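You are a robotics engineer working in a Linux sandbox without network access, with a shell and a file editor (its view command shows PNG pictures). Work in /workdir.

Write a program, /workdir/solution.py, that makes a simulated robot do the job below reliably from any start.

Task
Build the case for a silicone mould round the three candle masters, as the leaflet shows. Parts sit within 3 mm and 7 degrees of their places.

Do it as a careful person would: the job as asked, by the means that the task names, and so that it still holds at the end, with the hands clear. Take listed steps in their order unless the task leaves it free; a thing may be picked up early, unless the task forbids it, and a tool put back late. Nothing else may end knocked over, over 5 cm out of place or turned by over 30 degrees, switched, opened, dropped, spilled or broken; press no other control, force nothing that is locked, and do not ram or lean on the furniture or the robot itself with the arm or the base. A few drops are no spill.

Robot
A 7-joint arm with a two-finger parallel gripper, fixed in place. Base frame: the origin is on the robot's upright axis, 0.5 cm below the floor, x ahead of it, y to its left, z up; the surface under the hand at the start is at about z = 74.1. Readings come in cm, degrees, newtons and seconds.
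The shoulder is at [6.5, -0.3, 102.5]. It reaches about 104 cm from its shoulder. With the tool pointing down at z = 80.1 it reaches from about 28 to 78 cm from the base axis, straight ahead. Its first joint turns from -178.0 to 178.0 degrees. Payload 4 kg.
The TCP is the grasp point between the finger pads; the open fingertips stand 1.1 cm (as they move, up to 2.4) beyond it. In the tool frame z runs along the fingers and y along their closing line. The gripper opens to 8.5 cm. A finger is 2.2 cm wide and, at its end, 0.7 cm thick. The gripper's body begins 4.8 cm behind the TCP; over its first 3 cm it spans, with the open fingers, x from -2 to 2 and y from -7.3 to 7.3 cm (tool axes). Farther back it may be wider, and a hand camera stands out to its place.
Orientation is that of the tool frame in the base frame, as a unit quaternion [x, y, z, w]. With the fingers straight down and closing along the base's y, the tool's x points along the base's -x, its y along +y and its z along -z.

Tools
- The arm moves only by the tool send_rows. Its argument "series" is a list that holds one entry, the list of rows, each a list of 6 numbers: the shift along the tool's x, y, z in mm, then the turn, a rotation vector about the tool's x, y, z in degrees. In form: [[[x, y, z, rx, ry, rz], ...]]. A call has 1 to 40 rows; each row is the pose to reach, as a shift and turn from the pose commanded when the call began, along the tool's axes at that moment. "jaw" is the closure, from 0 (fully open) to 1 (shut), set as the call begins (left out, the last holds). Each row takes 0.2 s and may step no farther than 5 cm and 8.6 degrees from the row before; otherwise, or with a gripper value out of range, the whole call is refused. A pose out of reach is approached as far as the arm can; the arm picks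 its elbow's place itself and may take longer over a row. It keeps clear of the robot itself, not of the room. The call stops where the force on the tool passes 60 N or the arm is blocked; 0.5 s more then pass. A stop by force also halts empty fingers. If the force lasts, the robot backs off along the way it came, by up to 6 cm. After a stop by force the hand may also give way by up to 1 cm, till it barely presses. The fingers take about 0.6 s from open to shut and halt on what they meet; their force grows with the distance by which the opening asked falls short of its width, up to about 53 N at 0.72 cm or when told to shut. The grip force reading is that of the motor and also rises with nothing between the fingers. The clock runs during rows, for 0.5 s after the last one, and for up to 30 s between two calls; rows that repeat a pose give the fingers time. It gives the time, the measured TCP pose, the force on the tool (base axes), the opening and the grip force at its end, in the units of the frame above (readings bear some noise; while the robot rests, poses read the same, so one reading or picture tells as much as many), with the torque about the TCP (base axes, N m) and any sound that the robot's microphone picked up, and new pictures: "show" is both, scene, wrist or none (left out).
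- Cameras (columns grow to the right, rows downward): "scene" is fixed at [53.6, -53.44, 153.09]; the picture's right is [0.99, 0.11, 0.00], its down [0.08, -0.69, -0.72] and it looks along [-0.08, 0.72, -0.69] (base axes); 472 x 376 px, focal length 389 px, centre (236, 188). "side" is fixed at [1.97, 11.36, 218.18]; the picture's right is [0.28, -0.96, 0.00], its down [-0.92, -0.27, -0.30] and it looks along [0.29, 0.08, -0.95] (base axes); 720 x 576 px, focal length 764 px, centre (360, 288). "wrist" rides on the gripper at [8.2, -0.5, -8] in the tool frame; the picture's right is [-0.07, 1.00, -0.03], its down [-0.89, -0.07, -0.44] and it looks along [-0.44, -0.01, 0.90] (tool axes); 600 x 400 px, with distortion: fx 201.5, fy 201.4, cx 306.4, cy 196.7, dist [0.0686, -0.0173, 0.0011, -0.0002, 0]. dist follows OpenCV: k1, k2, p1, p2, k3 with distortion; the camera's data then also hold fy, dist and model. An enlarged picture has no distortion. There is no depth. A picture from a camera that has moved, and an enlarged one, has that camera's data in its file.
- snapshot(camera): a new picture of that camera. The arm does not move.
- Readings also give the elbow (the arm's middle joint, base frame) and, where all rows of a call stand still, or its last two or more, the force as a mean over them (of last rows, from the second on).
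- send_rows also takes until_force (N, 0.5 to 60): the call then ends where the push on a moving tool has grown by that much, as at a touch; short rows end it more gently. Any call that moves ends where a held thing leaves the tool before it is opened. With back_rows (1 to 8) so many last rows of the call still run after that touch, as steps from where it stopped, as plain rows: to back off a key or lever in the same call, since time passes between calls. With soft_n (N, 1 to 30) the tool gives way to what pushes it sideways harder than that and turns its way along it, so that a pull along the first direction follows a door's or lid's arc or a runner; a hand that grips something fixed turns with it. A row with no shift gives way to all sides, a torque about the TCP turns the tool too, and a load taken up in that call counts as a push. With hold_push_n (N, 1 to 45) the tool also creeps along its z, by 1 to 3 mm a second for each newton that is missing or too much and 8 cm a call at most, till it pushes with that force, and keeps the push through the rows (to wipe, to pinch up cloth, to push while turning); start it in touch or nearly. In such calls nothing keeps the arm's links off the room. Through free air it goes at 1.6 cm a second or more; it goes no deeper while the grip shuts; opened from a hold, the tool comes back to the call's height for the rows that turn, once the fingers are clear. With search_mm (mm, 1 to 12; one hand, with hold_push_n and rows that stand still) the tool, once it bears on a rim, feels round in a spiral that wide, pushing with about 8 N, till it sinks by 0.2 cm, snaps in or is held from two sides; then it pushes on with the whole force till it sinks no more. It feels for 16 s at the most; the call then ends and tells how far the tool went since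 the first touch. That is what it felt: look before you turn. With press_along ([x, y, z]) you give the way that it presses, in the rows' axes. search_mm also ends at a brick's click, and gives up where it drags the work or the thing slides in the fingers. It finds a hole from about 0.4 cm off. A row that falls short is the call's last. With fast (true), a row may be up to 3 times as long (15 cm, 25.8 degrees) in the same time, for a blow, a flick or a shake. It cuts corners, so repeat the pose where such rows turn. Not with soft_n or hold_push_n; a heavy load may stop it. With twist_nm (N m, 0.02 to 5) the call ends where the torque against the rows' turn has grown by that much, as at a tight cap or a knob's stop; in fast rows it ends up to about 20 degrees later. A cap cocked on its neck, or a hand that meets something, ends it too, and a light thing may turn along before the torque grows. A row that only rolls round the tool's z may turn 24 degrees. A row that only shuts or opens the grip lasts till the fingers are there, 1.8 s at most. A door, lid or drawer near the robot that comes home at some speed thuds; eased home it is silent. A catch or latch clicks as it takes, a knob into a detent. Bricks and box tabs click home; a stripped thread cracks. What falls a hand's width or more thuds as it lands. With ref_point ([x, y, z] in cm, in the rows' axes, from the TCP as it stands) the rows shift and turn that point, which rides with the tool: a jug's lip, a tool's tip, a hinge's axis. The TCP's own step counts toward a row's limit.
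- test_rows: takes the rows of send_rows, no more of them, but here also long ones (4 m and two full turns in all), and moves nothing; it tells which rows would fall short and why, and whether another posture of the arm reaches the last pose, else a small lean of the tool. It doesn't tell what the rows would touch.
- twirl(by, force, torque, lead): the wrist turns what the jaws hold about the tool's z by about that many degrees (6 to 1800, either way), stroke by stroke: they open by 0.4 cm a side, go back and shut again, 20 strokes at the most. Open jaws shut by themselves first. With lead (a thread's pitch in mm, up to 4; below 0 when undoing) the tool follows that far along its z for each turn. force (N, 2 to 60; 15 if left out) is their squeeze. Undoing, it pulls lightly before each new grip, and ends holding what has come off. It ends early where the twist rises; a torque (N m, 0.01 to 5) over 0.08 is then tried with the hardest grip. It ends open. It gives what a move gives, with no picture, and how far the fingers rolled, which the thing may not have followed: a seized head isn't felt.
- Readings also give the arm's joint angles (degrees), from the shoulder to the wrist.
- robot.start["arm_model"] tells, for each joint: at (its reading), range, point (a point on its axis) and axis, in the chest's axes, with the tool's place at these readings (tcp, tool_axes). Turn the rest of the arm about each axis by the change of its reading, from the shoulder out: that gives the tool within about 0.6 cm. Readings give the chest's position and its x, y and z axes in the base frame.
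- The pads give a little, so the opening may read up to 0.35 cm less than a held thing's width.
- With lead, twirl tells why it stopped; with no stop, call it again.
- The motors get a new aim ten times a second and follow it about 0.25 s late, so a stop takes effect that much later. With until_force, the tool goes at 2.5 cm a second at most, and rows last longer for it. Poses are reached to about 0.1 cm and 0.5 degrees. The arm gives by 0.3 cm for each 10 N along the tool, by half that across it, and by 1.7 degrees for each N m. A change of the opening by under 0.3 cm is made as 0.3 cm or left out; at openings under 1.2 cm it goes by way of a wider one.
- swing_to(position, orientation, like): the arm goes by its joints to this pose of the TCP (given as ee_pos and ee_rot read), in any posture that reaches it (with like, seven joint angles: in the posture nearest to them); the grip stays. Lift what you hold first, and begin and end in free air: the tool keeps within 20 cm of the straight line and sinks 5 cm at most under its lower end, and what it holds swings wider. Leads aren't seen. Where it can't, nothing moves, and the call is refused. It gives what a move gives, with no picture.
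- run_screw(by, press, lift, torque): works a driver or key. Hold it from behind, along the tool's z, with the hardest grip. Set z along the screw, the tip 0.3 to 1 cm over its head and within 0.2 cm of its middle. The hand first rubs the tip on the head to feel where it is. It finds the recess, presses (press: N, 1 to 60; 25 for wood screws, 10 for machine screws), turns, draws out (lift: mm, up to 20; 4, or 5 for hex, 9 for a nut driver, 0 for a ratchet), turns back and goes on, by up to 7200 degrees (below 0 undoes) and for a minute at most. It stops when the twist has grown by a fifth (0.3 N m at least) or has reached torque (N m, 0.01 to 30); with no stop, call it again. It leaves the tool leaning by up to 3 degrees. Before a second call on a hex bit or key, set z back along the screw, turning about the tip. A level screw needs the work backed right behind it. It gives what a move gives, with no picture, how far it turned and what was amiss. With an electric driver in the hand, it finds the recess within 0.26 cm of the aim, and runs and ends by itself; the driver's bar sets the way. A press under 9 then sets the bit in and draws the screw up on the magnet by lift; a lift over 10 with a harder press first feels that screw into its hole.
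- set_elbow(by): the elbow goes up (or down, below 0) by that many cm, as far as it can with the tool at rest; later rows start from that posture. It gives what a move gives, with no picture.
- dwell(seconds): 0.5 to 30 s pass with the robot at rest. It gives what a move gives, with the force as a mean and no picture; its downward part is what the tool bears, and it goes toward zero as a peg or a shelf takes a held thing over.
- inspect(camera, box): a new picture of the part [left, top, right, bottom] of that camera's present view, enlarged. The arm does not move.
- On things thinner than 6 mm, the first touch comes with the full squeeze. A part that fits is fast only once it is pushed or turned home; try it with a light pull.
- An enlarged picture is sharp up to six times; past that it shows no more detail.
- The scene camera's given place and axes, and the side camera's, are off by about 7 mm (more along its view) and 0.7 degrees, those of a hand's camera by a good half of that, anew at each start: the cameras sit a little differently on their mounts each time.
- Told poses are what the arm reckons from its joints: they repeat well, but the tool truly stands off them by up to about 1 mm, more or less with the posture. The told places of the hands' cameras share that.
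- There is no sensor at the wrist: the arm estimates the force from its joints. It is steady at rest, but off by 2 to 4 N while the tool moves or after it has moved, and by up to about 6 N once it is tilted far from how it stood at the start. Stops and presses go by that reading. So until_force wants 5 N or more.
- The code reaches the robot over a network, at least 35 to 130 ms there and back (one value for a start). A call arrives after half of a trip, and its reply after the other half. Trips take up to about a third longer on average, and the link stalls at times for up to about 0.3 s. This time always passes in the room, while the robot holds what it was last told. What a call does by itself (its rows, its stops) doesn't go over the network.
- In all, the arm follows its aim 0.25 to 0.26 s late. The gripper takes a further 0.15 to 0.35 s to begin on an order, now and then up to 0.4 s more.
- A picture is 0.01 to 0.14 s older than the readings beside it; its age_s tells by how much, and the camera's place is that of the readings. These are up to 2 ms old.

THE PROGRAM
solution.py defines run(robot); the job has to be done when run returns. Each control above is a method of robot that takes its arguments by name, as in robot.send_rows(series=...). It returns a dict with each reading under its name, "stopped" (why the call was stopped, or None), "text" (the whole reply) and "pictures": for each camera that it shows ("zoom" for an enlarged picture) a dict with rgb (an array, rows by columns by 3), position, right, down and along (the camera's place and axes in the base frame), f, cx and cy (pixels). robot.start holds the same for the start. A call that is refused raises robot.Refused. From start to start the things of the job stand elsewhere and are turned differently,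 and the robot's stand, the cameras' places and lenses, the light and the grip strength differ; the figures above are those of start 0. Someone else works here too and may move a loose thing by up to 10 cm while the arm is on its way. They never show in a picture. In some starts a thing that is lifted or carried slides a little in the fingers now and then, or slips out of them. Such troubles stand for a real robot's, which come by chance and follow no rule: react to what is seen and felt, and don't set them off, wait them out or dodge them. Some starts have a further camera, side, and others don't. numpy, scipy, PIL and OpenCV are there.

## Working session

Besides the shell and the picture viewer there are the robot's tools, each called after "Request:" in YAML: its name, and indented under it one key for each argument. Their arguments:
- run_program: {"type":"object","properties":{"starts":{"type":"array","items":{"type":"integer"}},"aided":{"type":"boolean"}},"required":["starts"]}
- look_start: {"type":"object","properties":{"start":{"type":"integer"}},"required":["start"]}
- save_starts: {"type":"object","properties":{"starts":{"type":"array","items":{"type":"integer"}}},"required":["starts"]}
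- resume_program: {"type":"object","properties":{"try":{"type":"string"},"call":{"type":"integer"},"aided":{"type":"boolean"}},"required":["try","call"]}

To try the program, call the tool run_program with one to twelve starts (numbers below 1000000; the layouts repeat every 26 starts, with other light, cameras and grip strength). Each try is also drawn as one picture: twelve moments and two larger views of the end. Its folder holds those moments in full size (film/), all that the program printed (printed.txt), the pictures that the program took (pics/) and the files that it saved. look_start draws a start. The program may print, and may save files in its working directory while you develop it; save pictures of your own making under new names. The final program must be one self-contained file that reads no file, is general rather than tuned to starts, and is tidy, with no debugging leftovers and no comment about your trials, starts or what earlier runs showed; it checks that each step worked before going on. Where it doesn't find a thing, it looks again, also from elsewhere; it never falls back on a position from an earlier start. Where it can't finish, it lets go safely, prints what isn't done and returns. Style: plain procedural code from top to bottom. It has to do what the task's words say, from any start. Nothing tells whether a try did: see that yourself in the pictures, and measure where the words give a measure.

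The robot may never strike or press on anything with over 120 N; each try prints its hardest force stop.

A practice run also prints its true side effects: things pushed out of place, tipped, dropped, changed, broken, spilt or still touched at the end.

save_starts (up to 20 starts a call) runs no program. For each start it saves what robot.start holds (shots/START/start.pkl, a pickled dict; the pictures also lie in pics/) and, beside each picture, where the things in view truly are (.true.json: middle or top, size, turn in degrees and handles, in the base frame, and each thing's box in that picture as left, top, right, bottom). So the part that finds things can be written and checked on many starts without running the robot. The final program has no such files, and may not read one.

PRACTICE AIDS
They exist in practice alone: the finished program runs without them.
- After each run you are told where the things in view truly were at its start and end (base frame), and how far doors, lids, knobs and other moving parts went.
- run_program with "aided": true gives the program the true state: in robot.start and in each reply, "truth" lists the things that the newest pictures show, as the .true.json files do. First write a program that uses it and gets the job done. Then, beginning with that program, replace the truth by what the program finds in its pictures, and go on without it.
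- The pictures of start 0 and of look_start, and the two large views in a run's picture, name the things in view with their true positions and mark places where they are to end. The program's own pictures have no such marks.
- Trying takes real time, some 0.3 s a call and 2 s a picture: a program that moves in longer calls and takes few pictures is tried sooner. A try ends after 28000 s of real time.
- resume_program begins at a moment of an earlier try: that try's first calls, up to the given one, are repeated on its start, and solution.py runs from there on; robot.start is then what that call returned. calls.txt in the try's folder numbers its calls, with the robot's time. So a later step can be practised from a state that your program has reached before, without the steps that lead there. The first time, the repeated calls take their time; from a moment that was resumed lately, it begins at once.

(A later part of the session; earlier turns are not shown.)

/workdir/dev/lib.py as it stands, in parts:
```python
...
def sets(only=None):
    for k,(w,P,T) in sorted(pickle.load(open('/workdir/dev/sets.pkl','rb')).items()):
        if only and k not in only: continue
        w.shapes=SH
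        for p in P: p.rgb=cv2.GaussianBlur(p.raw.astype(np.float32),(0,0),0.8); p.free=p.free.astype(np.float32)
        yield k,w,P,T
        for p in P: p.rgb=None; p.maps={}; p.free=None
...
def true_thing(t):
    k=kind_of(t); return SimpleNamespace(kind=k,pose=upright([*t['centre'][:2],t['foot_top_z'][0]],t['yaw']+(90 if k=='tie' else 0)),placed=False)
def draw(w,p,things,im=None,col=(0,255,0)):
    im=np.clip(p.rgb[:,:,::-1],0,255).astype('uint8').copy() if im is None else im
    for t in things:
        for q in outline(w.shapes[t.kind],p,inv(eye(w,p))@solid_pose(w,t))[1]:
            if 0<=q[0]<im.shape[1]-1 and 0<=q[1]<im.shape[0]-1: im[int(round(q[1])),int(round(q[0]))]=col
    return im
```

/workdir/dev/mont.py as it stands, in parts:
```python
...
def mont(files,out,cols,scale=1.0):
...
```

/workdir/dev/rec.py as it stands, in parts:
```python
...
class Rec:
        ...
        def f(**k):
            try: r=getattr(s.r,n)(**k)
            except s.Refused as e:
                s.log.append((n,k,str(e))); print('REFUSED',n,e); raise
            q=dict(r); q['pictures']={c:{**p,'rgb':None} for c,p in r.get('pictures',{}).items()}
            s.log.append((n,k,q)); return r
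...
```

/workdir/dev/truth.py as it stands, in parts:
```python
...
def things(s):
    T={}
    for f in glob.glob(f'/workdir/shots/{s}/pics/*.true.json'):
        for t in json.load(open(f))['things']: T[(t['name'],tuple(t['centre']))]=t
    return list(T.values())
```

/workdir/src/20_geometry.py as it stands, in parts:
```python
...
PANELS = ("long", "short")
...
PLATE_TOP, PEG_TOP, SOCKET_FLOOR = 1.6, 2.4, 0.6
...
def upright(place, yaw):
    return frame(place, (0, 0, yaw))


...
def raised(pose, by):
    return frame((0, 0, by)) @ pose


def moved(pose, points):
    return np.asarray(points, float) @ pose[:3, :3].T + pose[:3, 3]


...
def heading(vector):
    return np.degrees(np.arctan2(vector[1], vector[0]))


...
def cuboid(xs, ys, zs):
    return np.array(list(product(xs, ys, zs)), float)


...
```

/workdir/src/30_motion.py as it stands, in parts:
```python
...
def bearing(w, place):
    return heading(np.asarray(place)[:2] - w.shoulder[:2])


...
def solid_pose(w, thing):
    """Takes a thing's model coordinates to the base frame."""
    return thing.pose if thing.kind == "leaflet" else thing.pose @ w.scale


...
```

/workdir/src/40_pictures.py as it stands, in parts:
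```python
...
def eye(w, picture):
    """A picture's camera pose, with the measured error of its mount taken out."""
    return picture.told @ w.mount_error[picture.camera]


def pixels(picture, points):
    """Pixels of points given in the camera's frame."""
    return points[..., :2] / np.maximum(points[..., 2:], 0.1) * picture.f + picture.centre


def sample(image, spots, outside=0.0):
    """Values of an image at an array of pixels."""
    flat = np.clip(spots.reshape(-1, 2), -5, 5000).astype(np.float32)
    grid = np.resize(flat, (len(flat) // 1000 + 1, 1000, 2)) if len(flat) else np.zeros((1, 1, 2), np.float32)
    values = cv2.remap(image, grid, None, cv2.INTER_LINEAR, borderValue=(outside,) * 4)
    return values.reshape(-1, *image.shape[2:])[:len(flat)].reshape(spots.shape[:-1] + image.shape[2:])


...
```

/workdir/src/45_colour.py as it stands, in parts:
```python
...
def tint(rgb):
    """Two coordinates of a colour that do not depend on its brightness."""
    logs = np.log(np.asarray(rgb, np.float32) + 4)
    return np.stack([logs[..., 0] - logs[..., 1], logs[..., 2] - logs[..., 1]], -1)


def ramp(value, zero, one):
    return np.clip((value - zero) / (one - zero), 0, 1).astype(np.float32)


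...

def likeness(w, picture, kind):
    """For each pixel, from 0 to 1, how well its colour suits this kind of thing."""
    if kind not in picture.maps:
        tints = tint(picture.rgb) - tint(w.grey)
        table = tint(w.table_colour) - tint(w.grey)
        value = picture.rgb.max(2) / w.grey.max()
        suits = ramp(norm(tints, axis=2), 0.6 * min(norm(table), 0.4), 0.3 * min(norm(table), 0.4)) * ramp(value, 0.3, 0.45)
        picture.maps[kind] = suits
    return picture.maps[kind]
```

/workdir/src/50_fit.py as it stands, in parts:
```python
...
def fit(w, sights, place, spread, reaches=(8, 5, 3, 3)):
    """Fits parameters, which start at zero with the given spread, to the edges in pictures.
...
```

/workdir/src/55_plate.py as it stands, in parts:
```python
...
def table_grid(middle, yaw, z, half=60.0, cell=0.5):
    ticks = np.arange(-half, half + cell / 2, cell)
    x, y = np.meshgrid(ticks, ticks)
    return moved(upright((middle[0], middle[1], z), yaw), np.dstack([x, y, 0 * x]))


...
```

View /workdir/start0/pics/000_side.png

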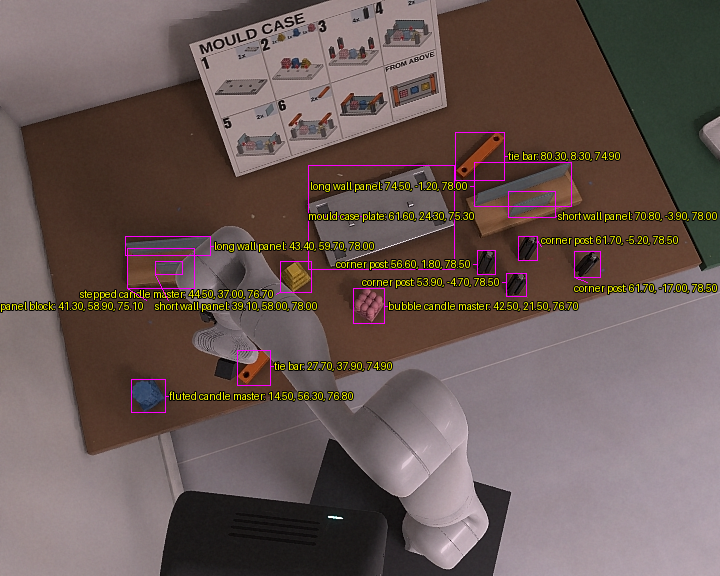

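View /workdir/start0/pics/000_scene.png

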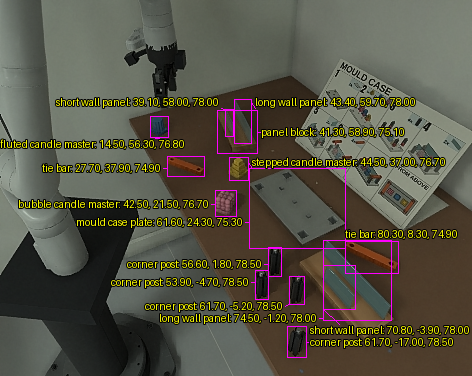

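```bash
cd /workdir && cat dev/truth.py dev/mont.py dev/col.py; ls shots/0 shots/0/pics; python3 -c "
import json
d=json.load(open('shots/0/pics/000_side.true.json'))
for t in (d if isinstance(d,list) else d.get('things',d)): print(t)
"
```

```text
import json,glob,numpy as np
def things(s):
    T={}
    for f in glob.glob(f'/workdir/shots/{s}/pics/*.true.json'):
        for t in json.load(open(f))['things']: T[(t['name'],tuple(t['centre']))]=t
    return list(T.values())
import sys,cv2,numpy as np
def mont(files,out,cols,scale=1.0):
    ims=[cv2.imread(f) if isinstance(f,str) else f for f in files]
    ims=[cv2.resize(i,None,fx=scale,fy=scale,interpolation=cv2.INTER_AREA if scale<1 else cv2.INTER_CUBIC) for i in ims]
    h=max(i.shape[0] for i in ims); w=max(i.shape[1] for i in ims)
    rows=(len(ims)+cols-1)//cols
    M=np.zeros((rows*h,cols*w,3),np.uint8)
    for k,i in enumerate(ims):
        r,c=divmod(k,cols); M[r*h:r*h+i.shape[0],c*w:c*w+i.shape[1]]=i
    cv2.imwrite(out,M)
if __name__=='__main__':
    mont(sys.argv[4:],sys.argv[1],int(sys.argv[2]),float(sys.argv[3]))
from lib import *
im=np.full((900,1000,3),255,np.uint8)
C=dict(bubble=(200,0,255),fluted=(255,0,0),stepped=(0,200,200),tie=(0,100,255),long=(200,200,0),post=(0,0,0),block=(0,160,0),table=(30,60,120))
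St={}
for k,w,P,T in sets():
    if k==4:
        p=P[1]; print('4:',w.grey,w.table_colour); guess_colours(w,P[0]); mont([p.raw[:,:,::-1],cv2.cvtColor((likeness(w,p,'plate')*255).astype('uint8'),8)],'pics/m2.png',2,.7); continue
    w.scale[2,2]=[t for t in T if 'post' in t['name']][0]['size'][2]/8.5
    th=[true_thing(t) for t in T]; cols={}
    for p in P:
        if not p.cal: continue
        for t in th:
            pts={'plate':cuboid(np.linspace(-8,8,9),(-3,3),[1.6]),'bubble':cuboid((-1,0,1),(-1,0,1),(1,2.5,4)),'fluted':cuboid((-1,0,1),(-1,0,1),(1,2.5,4)),'stepped':cuboid((-.7,0,.7),(-.7,0,.7),(1,2,3)),'post':cuboid((-.4,.4),(-.4,.4),(1,2,3,4)),'tie':cuboid((-3,-1,1,3),(-.3,.3),(.5,1)),'long':cuboid((-7,-3,0,3,7),[0],(3,4,5)),'block':cuboid((-9,-7,7,9),(-1,1),[2])}.get(t.kind)
            if pts is None: continue
            Q=moved(solid_pose(w,t),pts); u=pixels(p,moved(inv(eye(w,p)),Q)); ok=(sample(p.free,u)>.9)&unhidden(w,p,Q,[o for o in th if o is not t])
            cols.setdefault(t.kind,[]).append(sample(p.rgb,u[ok]))
        Q=moved(solid_pose(w,w.plate),cuboid(np.linspace(-15,15,9),(-10,10),[0])); u=pixels(p,moved(inv(eye(w,p)),Q)); cols.setdefault('table',[]).append(sample(p.rgb,u[sample(p.free,u)>.9]))
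    cols={a:np.vstack(b) for a,b in cols.items()}; g=np.median(cols['plate'],0)
    print(k,'grey',g.round(),'guess',tint(w.grey)-tint(g),'table',np.median(tint(cols['table'])-tint(g),0),'%.2f'%(np.median(cols['table'].max(1))/g.max()),'post v',np.percentile((cols['post']/g).max(1),[20,50,80]),'tie',np.median(tint(cols['tie'])-tint(g),0),'bub',np.median(tint(cols['bubble'])-tint(g),0),np.percentile((cols['bubble']/g).max(1),[20,80]))
    for a,c in C.items():
        for t in tint(cols.get(a,np.zeros((0,3))))-tint(g): cv2.circle(im,(int(450+t[0]*350),int(280-t[1]*300)),1,c,-1)
for v in np.arange(-2,2,.25):
    cv2.line(im,(int(450+v*350),0),(int(450+v*350),900),(200,200,200) if v%1 else (90,90,90)); cv2.line(im,(0,int(280-v*300)),(1000,int(280-v*300)),(200,200,200) if v%1 else (90,90,90))
cv2.imwrite('pics/m1.png',im)
shots/0:
pics
start.pkl

shots/0/pics:
000_scene.json
000_scene.png
000_scene.true.json
000_side.json
000_side.png
000_side.true.json
000_wrist.json
000_wrist.png
000_wrist.true.json
{'name': 'mould case plate', 'centre': [61.6, 24.3, 75.3], 'size': [26.2, 14.2, 2.5], 'yaw': -54.0, 'tilt': 0, 'foot_top_z': [74.1, 76.6], 'box': [308, 165, 454, 269]}
{'name': 'corner post', 'centre': [56.6, 1.8, 78.5], 'size': [2.1, 2.1, 8.9], 'yaw': -69.0, 'tilt': 0, 'foot_top_z': [74.1, 82.9], 'box': [477, 250, 495, 274]}
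{'name': 'corner post', 'centre': [53.9, -4.7, 78.5], 'size': [2.1, 2.1, 8.9], 'yaw': -68.0, 'tilt': 0, 'foot_top_z': [74.1, 82.9], 'box': [506, 273, 526, 296]}
{'name': 'corner post', 'centre': [61.7, -5.2, 78.5], 'size': [2.1, 2.1, 8.9], 'yaw': -74.0, 'tilt': 0, 'foot_top_z': [74.1, 82.9], 'box': [518, 236, 537, 260]}
{'name': 'corner post', 'centre': [61.7, -17.0, 78.5], 'size': [2.1, 2.1, 8.9], 'yaw': -42.0, 'tilt': 0, 'foot_top_z': [74.1, 82.9], 'box': [574, 251, 600, 277]}
{'name': 'bubble candle master', 'centre': [42.5, 21.5, 76.7], 'size': [4.4, 4.4, 5.3], 'yaw': 72.0, 'tilt': 0, 'foot_top_z': [74.1, 79.4], 'box': [353, 288, 384, 323]}
{'name': 'fluted candle master', 'centre': [14.5, 56.3, 76.8], 'size': [4.4, 4.4, 5.4], 'yaw': -39.0, 'tilt': 0, 'foot_top_z': [74.1, 79.5], 'box': [131, 379, 165, 412]}
{'name': 'stepped candle master', 'centre': [44.5, 37.0, 76.7], 'size': [4.4, 4.4, 5.3], 'yaw': -37.0, 'tilt': 0, 'foot_top_z': [74.1, 79.4], 'box': [280, 261, 311, 292]}
{'name': 'long wall panel', 'centre': [43.4, 59.7, 78.0], 'size': [19.8, 0.4, 6.7], 'yaw': 111.0, 'tilt': 0, 'foot_top_z': [74.7, 81.4], 'box': [125, 236, 210, 255]}
{'name': 'short wall panel', 'centre': [39.1, 58.0, 78.0], 'size': [8.8, 0.4, 6.7], 'yaw': 111.0, 'tilt': 0, 'foot_top_z': [74.7, 81.4], 'box': [155, 261, 182, 274]}
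{'name': 'tie bar', 'centre': [27.7, 37.9, 74.9], 'size': [2.1, 12.6, 1.7], 'yaw': -113.0, 'tilt': 0, 'foot_top_z': [74.1, 75.7], 'box': [237, 350, 270, 385]}
{'name': 'long wall panel', 'centre': [74.5, -1.2, 78.0], 'size': [19.8, 0.4, 6.7], 'yaw': 126.0, 'tilt': 0, 'foot_top_z': [74.7, 81.4], 'box': [474, 162, 571, 206]}
{'name': 'short wall panel', 'centre': [70.8, -3.9, 78.0], 'size': [8.8, 0.4, 6.7], 'yaw': 126.0, 'tilt': 0, 'foot_top_z': [74.7, 81.4], 'box': [508, 191, 555, 217]}
{'name': 'tie bar', 'centre': [80.3, 8.3, 74.9], 'size': [2.1, 12.6, 1.7], 'yaw': 62.0, 'tilt': 0, 'foot_top_z': [74.1, 75.7], 'box': [455, 132, 504, 180]}
{'name': 'panel block', 'centre': [41.3, 58.9, 75.1], 'size': [22.0, 8.4, 2.1], 'yaw': -69.0, 'tilt': 0, 'foot_top_z': [74.1, 76.2], 'box': [127, 248, 194, 288]}
```

```bash
cd /workdir && cat > dev/t1.py <<'E'
from lib import *
ims=[]
for k,w,P,T in sets([3,9,20]):
    S=[p for p in P if p.cal]
    print(k,len(P),len(S),S[0].raw.shape,S[0].f)
    ims+=[p.raw[:,:,::-1] for p in S[::2]]
mont(ims,'pics/m1.png',3,0.6)
E
PYTHONPATH=dev python3 dev/t1.py
```

```text
Traceback (most recent call last):
  File "/workdir/dev/t1.py", line 1, in <module>
    from lib import *
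  File "/workdir/dev/lib.py", line 2, in <module>
    from mont import mont
  File "/workdir/dev/mont.py", line 1, in <module>
    import sys,cv2,numpy as np
ModuleNotFoundError: No module named 'cv2'
```

View /workdir/pics/m1.png

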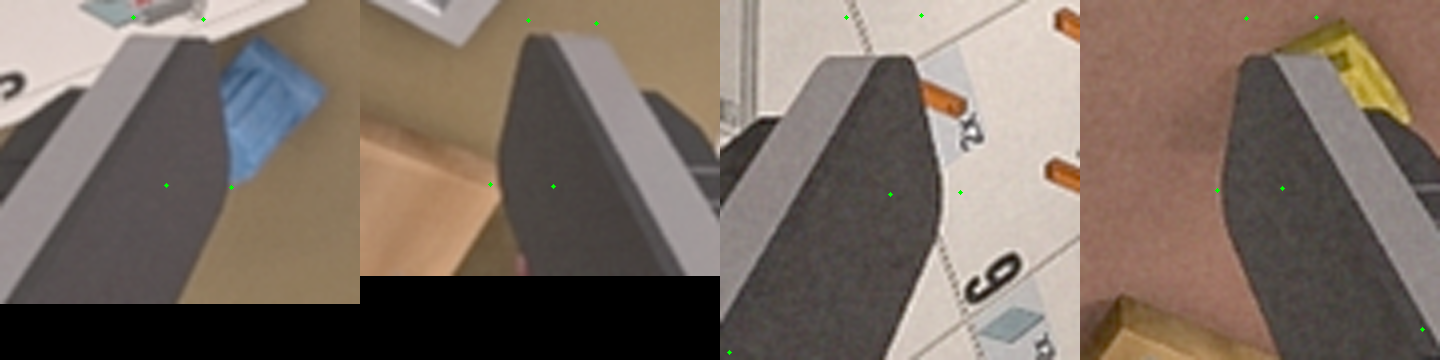

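```bash
cd /workdir && python3 dev/t1.py
```

```text
3 16 6 (396, 600, 3) 290.8
9 16 6 (396, 600, 3) 274.3
20 15 6 (396, 600, 3) 288.4
```

View /workdir/pics/m1.png

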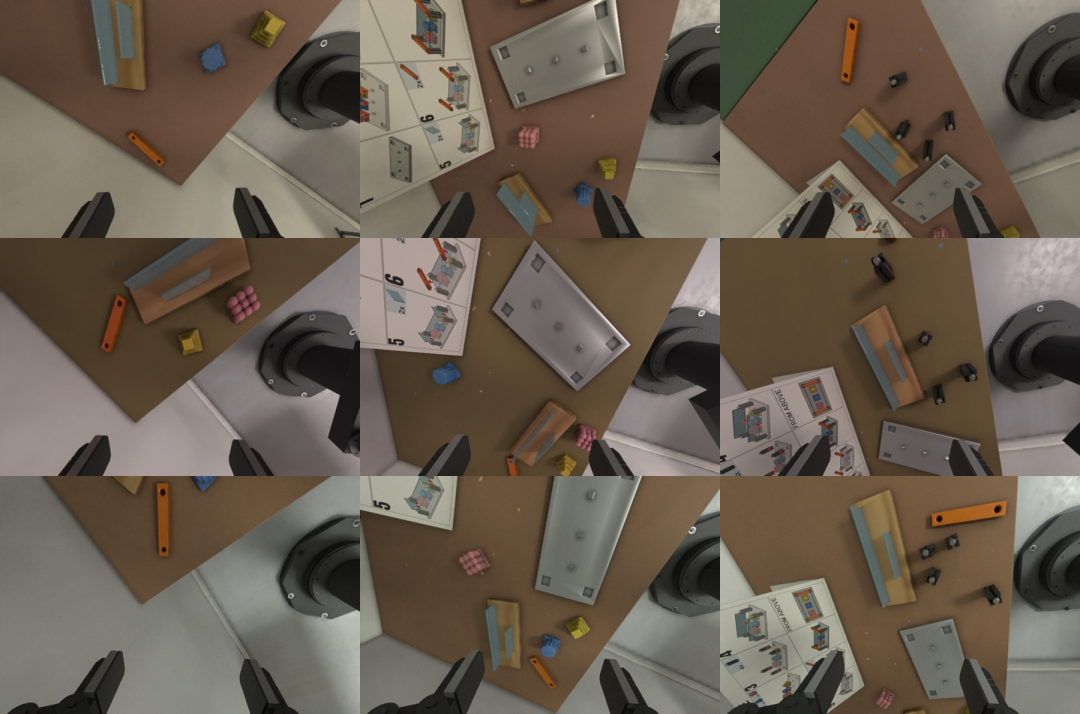

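```bash
cd /workdir && python3 - <<'E'
import re
s=open('src/45_colour.py').read()
i=s.index('def likeness')
s=s[:i]+'''def colours_at(w, pictures, points):
    """The colours that these points have in the pictures that show them."""
    spots = [pixels(picture, moved(inv(eye(w, picture)), points)) for picture in pictures]
    return np.vstack([sample(p.rgb, s)[sample(p.free, s) > 0.9] for p, s in zip(pictures, spots)])


def measure_colours(w, pictures):
    """Takes neutral grey from the plate, and the table's colour from beside it."""
    along = np.linspace(-8, 8, 17)
    w.grey, w.table_colour = [np.median(colours_at(w, pictures, moved(solid_pose(w, w.plate), points)), 0)
                              for points in (cuboid(along, (-3, 3), [PLATE_TOP]), cuboid(along, (-9, 9), [0]))]
    for picture in pictures:
        picture.maps.clear()


def likeness(w, picture, kind):
    """For each pixel, from 0 to 1, how well its colour suits this kind of thing."""
    if not picture.maps:
        tints, table = tint(picture.rgb) - tint(w.grey), tint(w.table_colour) - tint(w.grey)
        red, blue = tints[..., 0], tints[..., 1]
        value = picture.rgb.max(2) / w.grey.max()
        warmth = tints @ table / norm(table) / min(norm(table), 0.4)
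        grey = ramp(norm(tints, axis=2) / min(norm(table), 0.4), 0.6, 0.3) * ramp(value, 0.3, 0.45)
        lit = ramp(value, 0.25, 0.4)
        foreign = ramp(norm(tints - table, axis=2), 0.06, 0.14) * lit
        panel = (0.5 * ramp(warmth, 0.7, 0.3) + 0.5 * ramp(red, -0.01, -0.09)) * ramp(blue - red, 0.6, 0.45) * lit
        wood = ramp(norm(np.log(picture.rgb + 4) - np.log(w.table_colour + 4), axis=2), 0.15, 0.4)
        picture.maps = {
            "plate": grey,
            "leaflet": grey,
            "bubble": ramp(red, 0.22, 0.35) * ramp(blue, -0.3, -0.15) * foreign,
            "fluted": ramp(blue - red, 0.32, 0.5) * ramp(blue, 0.1, 0.2) * lit,
            "stepped": ramp(blue, -0.5, -0.7) * ramp(red, 0.45, 0.3) * foreign,
            "tie": ramp(blue, -0.35, -0.55) * ramp(red, 0.4, 0.55) * foreign,
            "post": ramp(picture.rgb.max(2) / w.table_colour.max(), 0.75, 0.45) * ramp(warmth, 1.0, 0.6),
            "long": panel,
            "short": panel,
            "block": ramp(blue, -0.15, -0.3) * ramp(red, 0.55, 0.4) * np.maximum(foreign, wood),
        }
    return picture.maps[kind]


'''
open('src/45_colour.py','w').write(s)
E
cat > dev/t1.py <<'E'
from lib import *
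ims=[]
for k,w,P,T in sets([3,9,20,1,6,14]):
    S=[p for p in P if p.cal]
    measure_colours(w,[p for p in P if not p.cal][3:])
    p=S[3 if k%2 else 2]
    L=lambda k:(likeness(w,p,k)*255).astype('uint8')
    ims+=[p.raw[:,:,::-1],np.dstack([L('fluted'),L('stepped'),L('bubble')]),np.dstack([L('long'),L('post'),L('tie')]),np.dstack([L('plate'),L('block'),L('block')*0])]
mont(ims,'pics/m1.png',4,0.55)
E
python3 dev/t1.py
```

```text
(no output)
```

View /workdir/pics/m1.png

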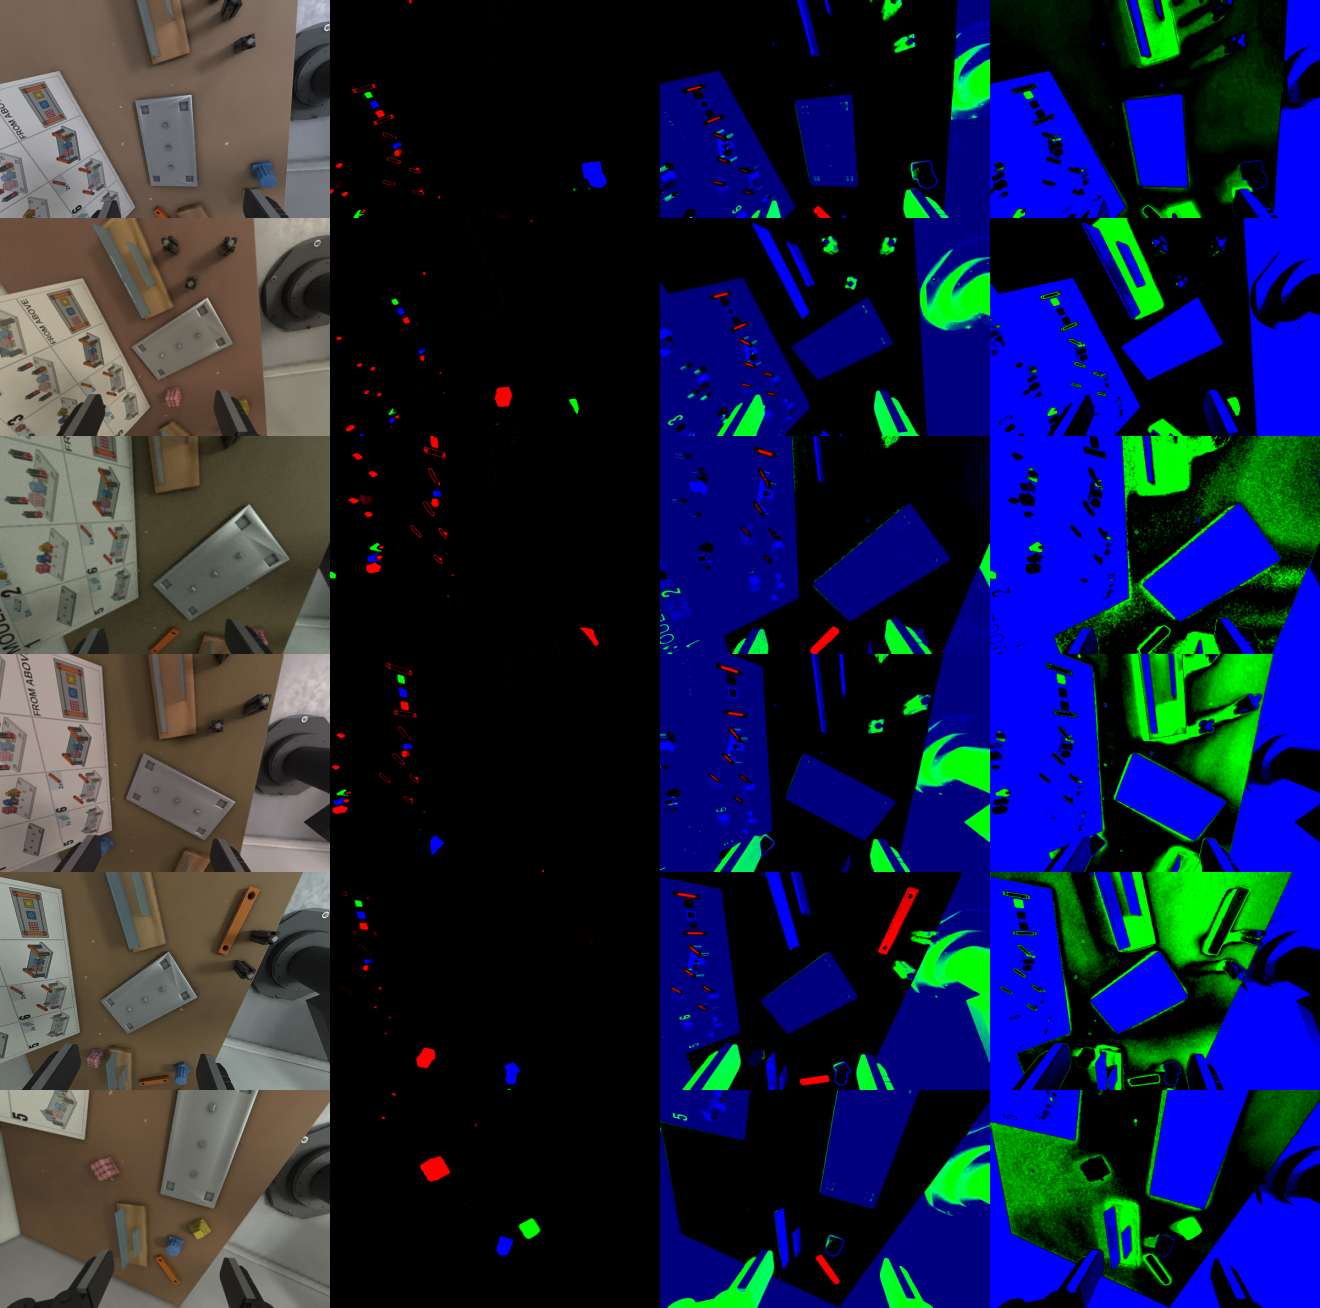

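```bash
cd /workdir && cat > dev/t2.py <<'E'
from lib import *
from truth import things
for k in list(range(28))+[52]:
    T=things(k); pl=[t for t in T if 'plate' in t['name']][0]; s=pl['size'][0]/25; h=[t for t in T if 'post' in t['name']][0]['size'][2]/8.5
    L=[t for t in T if 'leaf' in t['name']]
    out='%2d s%.2f h%.2f'%(k,s,h)
    if L:
        l=L[0]; F=upright(l['centre'],l['yaw']); out+=' leaf %s yaw-bear %.0f plate in leaf %s'%(l['size'],(l['yaw']-heading(np.array(pl['centre'])-(6,0,0))),moved(inv(F),pl['centre'])[:2])
    for a in [t for t in T if t['name'].startswith('long')]:
        F=inv(upright(a['centre'],a['yaw']))
        for b in T:
            if b['name'].startswith(('short','panel')) and norm(np.subtract(a['centre'],b['centre']))<9: out+=' %s%s'%(b['name'][0],(moved(F,b['centre'])[:2]/s).round(1))
    print(out)
print({t['name'] for k in range(28) for t in things(k)})
E
python3 dev/t2.py
```

```text
 0 s1.05 h1.05 s[-0.   4.4] p[0.  2.1] s[-0.   4.4]
 1 s0.92 h1.04 s[-0.   4.4] s[-0.1  4.4] p[-0.1  2.2]
 2 s0.95 h1.01 s[-0.1  4.4] p[0.  2.2] s[0.  4.3]
 3 s0.92 h0.94 s[0.  4.5] s[0.  4.4] p[0.  2.2]
 4 s1.14 h0.96 s[-0.   4.4] s[0.  4.4] p[0.  2.2]
 5 s0.99 h0.87 s[-0.1  4.4] p[-0.1  2.2] s[0.1 4.4]
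 6 s1.13 h0.94 s[-0.   4.4] p[-0.   2.2] s[0.  4.4]
 7 s0.88 h0.99 s[0.  4.5] p[0.1 2.2] s[-0.1  4.4]
 8 s0.87 h0.95 s[-0.   4.4] p[0.  2.2] s[-0.   4.5]
 9 s1.02 h0.94 s[0.  4.4] p[0.  2.2] s[-0.   4.4]
10 s1.05 h0.99 s[0.1 4.4] p[0.1 2.2] s[-0.   4.4]
11 s1.09 h1.04 s[0.  4.4] s[0.1 4.4]
12 s0.88 h0.99 s[0.1 4.4] s[0.  4.5]
13 s0.89 h1.09 s[-0.   4.4] p[-0.1  2.2] s[0.  4.5]
14 s0.90 h1.08 s[-0.   4.3] s[0.1 4.4]
15 s0.95 h1.00 s[-0.   4.5] s[-0.1  4.5]
16 s0.95 h0.93 s[-0.1  4.4] p[-0.1  2.1] s[-0.   4.4]
17 s1.00 h1.09 s[-0.   4.3] p[0.1 2.2] s[-0.1  4.4]
18 s0.96 h0.94 s[0.  4.4] s[0.  4.4]
19 s1.01 h0.99 s[0.  4.4] s[-0.   4.4] p[-0.   2.2]
20 s1.02 h0.82 s[0.1 4.4] s[-0.   4.4] p[0.  2.2]
21 s0.93 h1.04 s[-0.   4.4] s[0.  4.5] p[0.1 2.2]
22 s1.08 h1.14 s[-0.   4.5] s[0.1 4.4]
23 s1.13 h0.95 s[-0.1  4.4] p[-0.1  2.1] s[-0.   4.4]
24 s0.99 h0.86 leaf [38.0, 18.6, 24.7] yaw-bear -79 plate in leaf [  8.24 -24.11] s[0.1 4.4] p[0.  2.3] s[0.  4.4]
25 s1.00 h0.99 s[-0.   4.4] p[-0.   2.2] s[-0.1  4.4]
26 s1.05 h1.05 s[-0.   4.4] p[0.  2.1] s[-0.   4.4]
27 s0.92 h1.04 s[0.1 4.5] s[-0.1  4.4] p[-0.1  2.2]
52 s1.05 h1.05 s[-0.   4.4] p[0.  2.1] s[-0.   4.4]
{'stepped candle master', 'bubble candle master', 'tie bar', 'leaflet', 'short wall panel', 'mould case plate', 'long wall panel', 'fluted candle master', 'panel block', 'corner post'}
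```

```bash
cd /workdir
cat > src/60_find.py <<'E'
# ---------------------------------------------------------------- finding the parts

def occupancy(w, kind, pictures, points):
    """How well the pictures agree that these points have the colour of this kind of thing."""
    total = count = 0.0
    for picture in pictures:
        spots = pixels(picture, moved(inv(eye(w, picture)), points))
        free = sample(picture.free, spots)
        total, count = total + free * sample(likeness(w, picture, kind), spots), count + free
    return (total / np.maximum(count, min(2, len(pictures)))) ** 2


def propose(w, kind, pictures, middle, half, count, stance=np.eye(4)):
    """The places and turns near the middle where the kind's shape best fills what has its colour."""
    shape, cell = w.shapes[kind], 0.4
    solid = stance @ w.scale
    box = moved(solid, shape.box)
    levels = box[:, 2].max() * np.array([0.45, 0.7, 0.9] if kind in PANELS else [0.1, 0.45, 0.8])
    grid = table_grid(middle, 0, middle[2], half, cell)
    layers = [occupancy(w, kind, pictures, grid + (0, 0, z)) for z in levels]
    yaws = np.arange(0, 180, 4 if np.ptp(box, axis=0)[:2].max() > 7 else 10)
    radius = cell * np.ceil((norm(box[:, :2], axis=1).max() + 2) / cell)
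    merits = np.zeros((len(yaws),) + grid.shape[:2], np.float32)
    for (k, yaw), (z, layer) in product(enumerate(yaws), zip(levels, layers)):
        points = moved(inv(solid), table_grid((0, 0), -yaw, z, radius, cell))
        distance = np.maximum(shape.low - points, points - shape.high).max(2)
        inside, ring = ramp(distance, cell / 2, -cell / 2), ramp(np.abs(distance - 1.2), 0.8, 0.6)
        merits[k] += cv2.filter2D(layer, -1, inside / inside.sum() - ring / ring.sum()) / len(levels)
    best = merits.max(0)
    peaks = np.argwhere((best == ndimage.maximum_filter(best, 9)) & (best > 0.12))
    peaks = sorted(map(tuple, peaks), key=lambda peak: -best[peak])[:count]
    return [(best[peak], upright(grid[peak], yaws[merits.argmax(0)[peak]]) @ stance) for peak in peaks]


E
cat > dev/t1.py <<'E'
from lib import *
for k,w,P,T in sets():
    if k==4: continue
    S=[p for p in P if p.cal]
    measure_colours(w,[p for p in P if not p.cal][3:])
    th=[true_thing(t) for t in T]; t0=time.time(); out='%2d'%k
    for kind,n in dict(bubble=1,fluted=1,stepped=1,tie=2,post=4,long=2).items():
        pr=propose(w,kind,S,w.plate.pose[:3,3],68,n+1)
        out+=' | '+kind[:2]
        for m,pose in pr:
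            t=min([t for t in th if t.kind==kind],key=lambda t:norm((t.pose-pose)[:2,3]))
            d=norm((t.pose-pose)[:2,3]); sym=180 if kind in('tie','long') else 90
            a=(heading(pose[:2,0])-heading(t.pose[:2,0])+sym/2)%sym-sym/2
            out+=' %.2f(%.1f,%d)'%(m,d,a) if d<3 else ' %.2fX'%m
    print(out,'%.1fs'%(time.time()-t0))
E
python3 dev/t1.py
```

```text
 1 | bu 0.88(0.2,5) | fl 0.83(0.2,5) | st 0.80(0.2,-2) | ti 0.89(0.1,0) 0.77(0.8,-1) | po 0.69(0.2,19) 0.69(0.1,-44) 0.66(0.1,-6) 0.49(0.2,-2) 0.20X | lo 0.69(0.3,-2) 0.54(0.3,1) 0.29X 3.3s
 2 | bu 0.86(0.1,-1) | fl 0.82(0.4,-2) | st 0.75(0.7,3) | ti 0.85(0.2,1) 0.63(0.5,-2) | po 0.71(0.2,-14) 0.65(0.1,-11) 0.63(0.2,-4) 0.62(0.2,-15) 0.25X | lo 0.44X 0.43(0.3,-1) 0.40X 3.4s
 3 | bu 0.84(0.2,-10) | fl 0.76(0.4,9) | st 0.72(0.3,1) | ti 0.89(0.2,-2) 0.85(0.4,0) | po 0.66(0.2,7) 0.60(0.2,43) 0.58(0.1,10) 0.54(0.2,-2) 0.26X | lo 0.53(0.1,2) 0.44(0.1,1) 0.40X 3.2s
 5 | bu 0.94(0.0,0) | fl 0.75(0.3,-5) | st 0.82(0.2,4) | ti 0.95(0.3,0) 0.25(0.3,0) | po 0.56(0.3,-13) 0.51(0.3,-10) 0.42(0.2,0) 0.35(0.3,-5) 0.12X | lo 0.54(0.1,-2) 0.40X 0.33(0.4,-2) 3.3s
 6 | bu 0.81(0.2,6) | fl 0.71(0.4,-21) | st 0.18(0.8,-11) | ti 0.93(0.2,2) 0.23(0.2,-1) | po 0.62(0.3,7) 0.55(0.1,-2) 0.54(0.1,-3) 0.46(0.1,-10) 0.14X | lo 0.64(0.2,-1) 0.28X 0.28X 3.3s
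 7 | bu 0.71(0.3,41) | fl 0.81(0.1,-12) | st 0.74(0.1,-3) | ti 0.76(0.1,-2) 0.69(0.2,0) | po 0.57(0.2,-15) 0.56(0.2,8) 0.54(0.2,-12) 0.44(0.2,13) 0.18X | lo 0.47(0.6,2) 0.43(0.3,-1) 0.40X 3.2s
 8 | bu 0.90(0.1,-2) | fl 0.76(0.2,-3) | st 0.82(0.4,-2) | ti 0.90(0.4,1) 0.64(0.3,-1) | po 0.73(0.1,17) 0.69(0.4,-1) 0.66(0.2,42) 0.61(0.3,26) 0.13X | lo 0.42(0.4,0) 0.35X 0.35X 3.2s
 9 | bu 0.93(0.0,2) | fl 0.70(0.4,9) | st 0.82(0.4,0) | ti 0.86(0.3,0) 0.24(0.3,-2) | po 0.70(0.4,20) 0.66(0.1,5) 0.60(0.1,2) 0.50(0.1,13) 0.26X | lo 0.63(0.6,1) 0.31(0.3,-2) 0.26X 3.4s
11 | bu 0.89(0.3,-1) | fl 0.85(0.3,2) | st 0.86(0.2,1) | ti 0.94(0.3,2) 0.23(0.2,0) | po 0.76(0.2,-23) 0.69(0.3,-15) 0.65(0.1,-9) 0.46(0.5,-19) 0.26X | lo 0.52(0.1,2) 0.30X 0.25(0.4,-2) 3.4s
14 | bu 0.69(0.3,-42) | fl 0.77(0.0,-10) | st 0.70(0.3,-3) | ti 0.89(0.3,0) 0.82(0.1,0) | po 0.70(0.2,20) 0.65(0.2,-1) 0.62(0.1,-6) 0.53(0.2,13) 0.32X | lo 0.46(0.2,4) 0.42(0.4,-4) 0.24X 3.1s
20 | bu 0.79(0.2,11) | fl 0.76(0.2,3) | st 0.79(0.3,0) | ti 0.91(0.2,1) 0.87(0.2,1) | po 0.62(0.3,-2) 0.57(0.2,-3) 0.52(0.1,9) 0.39(0.3,-4) 0.25X | lo 0.62(0.3,-1) 0.59(0.2,-1) 0.27X 3.3s
22 | bu 0.85(0.1,-8) | fl 0.85(0.4,3) | st 0.76(0.2,-4) | ti 0.90(0.2,0) 0.89(0.1,0) | po 0.72(0.2,-43) 0.66(0.1,12) 0.53(0.2,-43) 0.35(0.1,-13) 0.13X | lo 0.50(0.6,0) 0.39(1.5,0) 0.32X 3.5s
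23 | bu 0.50(1.3,-6) | fl 0.42(0.8,-41) | st 0.80(0.2,-2) | ti 0.90(0.2,2) 0.83(0.5,0) | po 0.67(0.2,1) 0.65(0.2,0) 0.65(0.2,14) 0.62(0.2,8) 0.30X | lo 0.64(0.4,0) 0.34X 0.31(0.9,0) 3.6s
```

```bash
cd /workdir && cat > src/62_leaflet.py <<'E'
def find_leaflet(w, pictures):
    """Finds the white sheet that leans behind the plate. False if it is not seen."""
    grid = table_grid(w.plate.pose[:3, 3], 0, w.plate.pose[2, 3])
    layers = {z: occupancy(w, "leaflet", pictures, grid + (0, 0, z)) for z in (-1, 1, 4, 7)}
    marks = [(x, z, z) for x, z in product(range(-16, 17, 4), (-1, 1))]
    marks += [(side * (19 - 2 * sign), z, sign) for side, z, sign in product((-1, 1), (1, 4, 7), (-1, 1))]
    best = (-np.inf, None)
    for yaw in bearing(w, w.plate.pose[:3, 3]) + np.arange(-170, -10, 2):
        merit = 0.0
        for x, z, sign in marks:
            cells = np.round(-2 * moved(upright((0, 0, 0), yaw), (x, 0.74 * z, 0))).astype(int)
            merit = merit + sign * np.roll(layers[z], cells[:2], (1, 0))
        merit = merit * (norm(grid - w.plate.pose[:3, 3], axis=2) < 40)
        if merit.max() > best[0]:
            best = (merit.max(), upright(grid.reshape(-1, 3)[merit.argmax()], yaw))
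    return best


E
cat > dev/t1.py <<'E'
from lib import *
ims=[]
for k,w,P,T in sets():
    if k==4: continue
    S=[p for p in P if p.cal]
    measure_colours(w,[p for p in P if not p.cal][3:])
    h=[t for t in T if 'post' in t['name']][0]['size'][2]/8.5
    w.plate.pose=raised(w.plate.pose,1.6*(1-h)); w.scale[2,2]=h
    m,pose=find_leaflet(w,S)
    views=[inv(eye(w,p))@pose for p in S]
    U=lambda v:upright((v[0],v[1],0),v[2])@np.diag([1+v[3],1+v[4],1+v[5],1])
    r=fit(w,[('leaflet',p,[]) for p in S],lambda v:[V@U(v) for V in views],(1,1,3,.1,.1,.1),(20,12,8,5,3))
    pose=pose@U(r.values)
    print(k,'%.1f'%m,r.values,r.spread[3:],'%.2f'%r.share,moved(inv(pose),w.plate.pose[:3,3])[:2],'s %.2f h %.2f'%(w.scale[0,0],h))
    p=S[3]; ims.append(draw(w,p,[SimpleNamespace(kind='leaflet',pose=pose)],col=(0,0,255)))
    u,v=np.meshgrid(np.linspace(-21,21,336),np.linspace(1.05,-.05,272)); Q=moved(pose,np.dstack([u,v*18.3,v*24.7]))
    ims[-1]=sample(p.rgb,pixels(p,moved(inv(eye(w,p)),Q)))[:,:,::-1].astype('uint8')
mont(ims[:8],'pics/m1.png',4,1)
E
python3 dev/t1.py
```

```text
1 14.0 [ 0.7  -0.12  2.82 -0.02 -0.22  0.14] [0.   0.07 0.09] 0.73 [ -2.22 -23.33] s 0.92 h 1.04
2 12.9 [-2.17  0.17 -3.56  0.03 -0.16  0.12] [0.   0.06 0.08] 0.94 [  1.16 -21.65] s 0.95 h 1.01
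3 13.2 [ 0.4   0.62  0.64 -0.   -0.24  0.16] [0.   0.06 0.08] 0.78 [  0.81 -22.87] s 0.92 h 0.94
5 14.4 [ 0.95  0.16  4.39 -0.01 -0.05  0.05] [0.   0.07 0.08] 0.90 [  9.11 -16.65] s 0.99 h 0.87
6 14.0 [ 0.1   0.63  0.7   0.06 -0.13  0.1 ] [0.   0.06 0.08] 0.87 [ -9.23 -23.15] s 1.14 h 0.94
7 13.3 [ 1.06 -0.6  -0.21 -0.02 -0.14  0.1 ] [0.   0.07 0.09] 0.83 [ -5.76 -22.19] s 0.87 h 0.99
8 13.3 [ 0.12  0.69  2.58 -0.01 -0.06  0.05] [0.   0.07 0.08] 0.80 [ 11.71 -33.28] s 0.87 h 0.95
9 13.3 [ 0.68 -0.27  3.17  0.05 -0.07  0.06] [0.   0.07 0.08] 0.78 [ -4.43 -21.71] s 1.03 h 0.94
11 13.5 [-0.55  0.44  0.3   0.04 -0.04  0.03] [0.   0.07 0.07] 0.82 [  9.32 -29.11] s 1.09 h 1.04
14 15.0 [-1.55  0.29 -2.77  0.   -0.16  0.12] [0.   0.06 0.08] 0.93 [ -1.43 -25.43] s 0.90 h 1.08
20 13.5 [ 1.1  -0.17  2.61 -0.01 -0.09  0.08] [0.   0.07 0.08] 0.99 [ -8.33 -29.65] s 1.02 h 0.82
22 13.2 [ 1.6   0.21  2.16  0.    0.01 -0.01] [0.   0.08 0.08] 0.81 [  5.23 -32.3 ] s 1.08 h 1.14
23 14.3 [ 1.12  0.67  2.97 -0.03 -0.15  0.11] [0.   0.06 0.08] 0.87 [  5.48 -41.92] s 1.13 h 0.95
```

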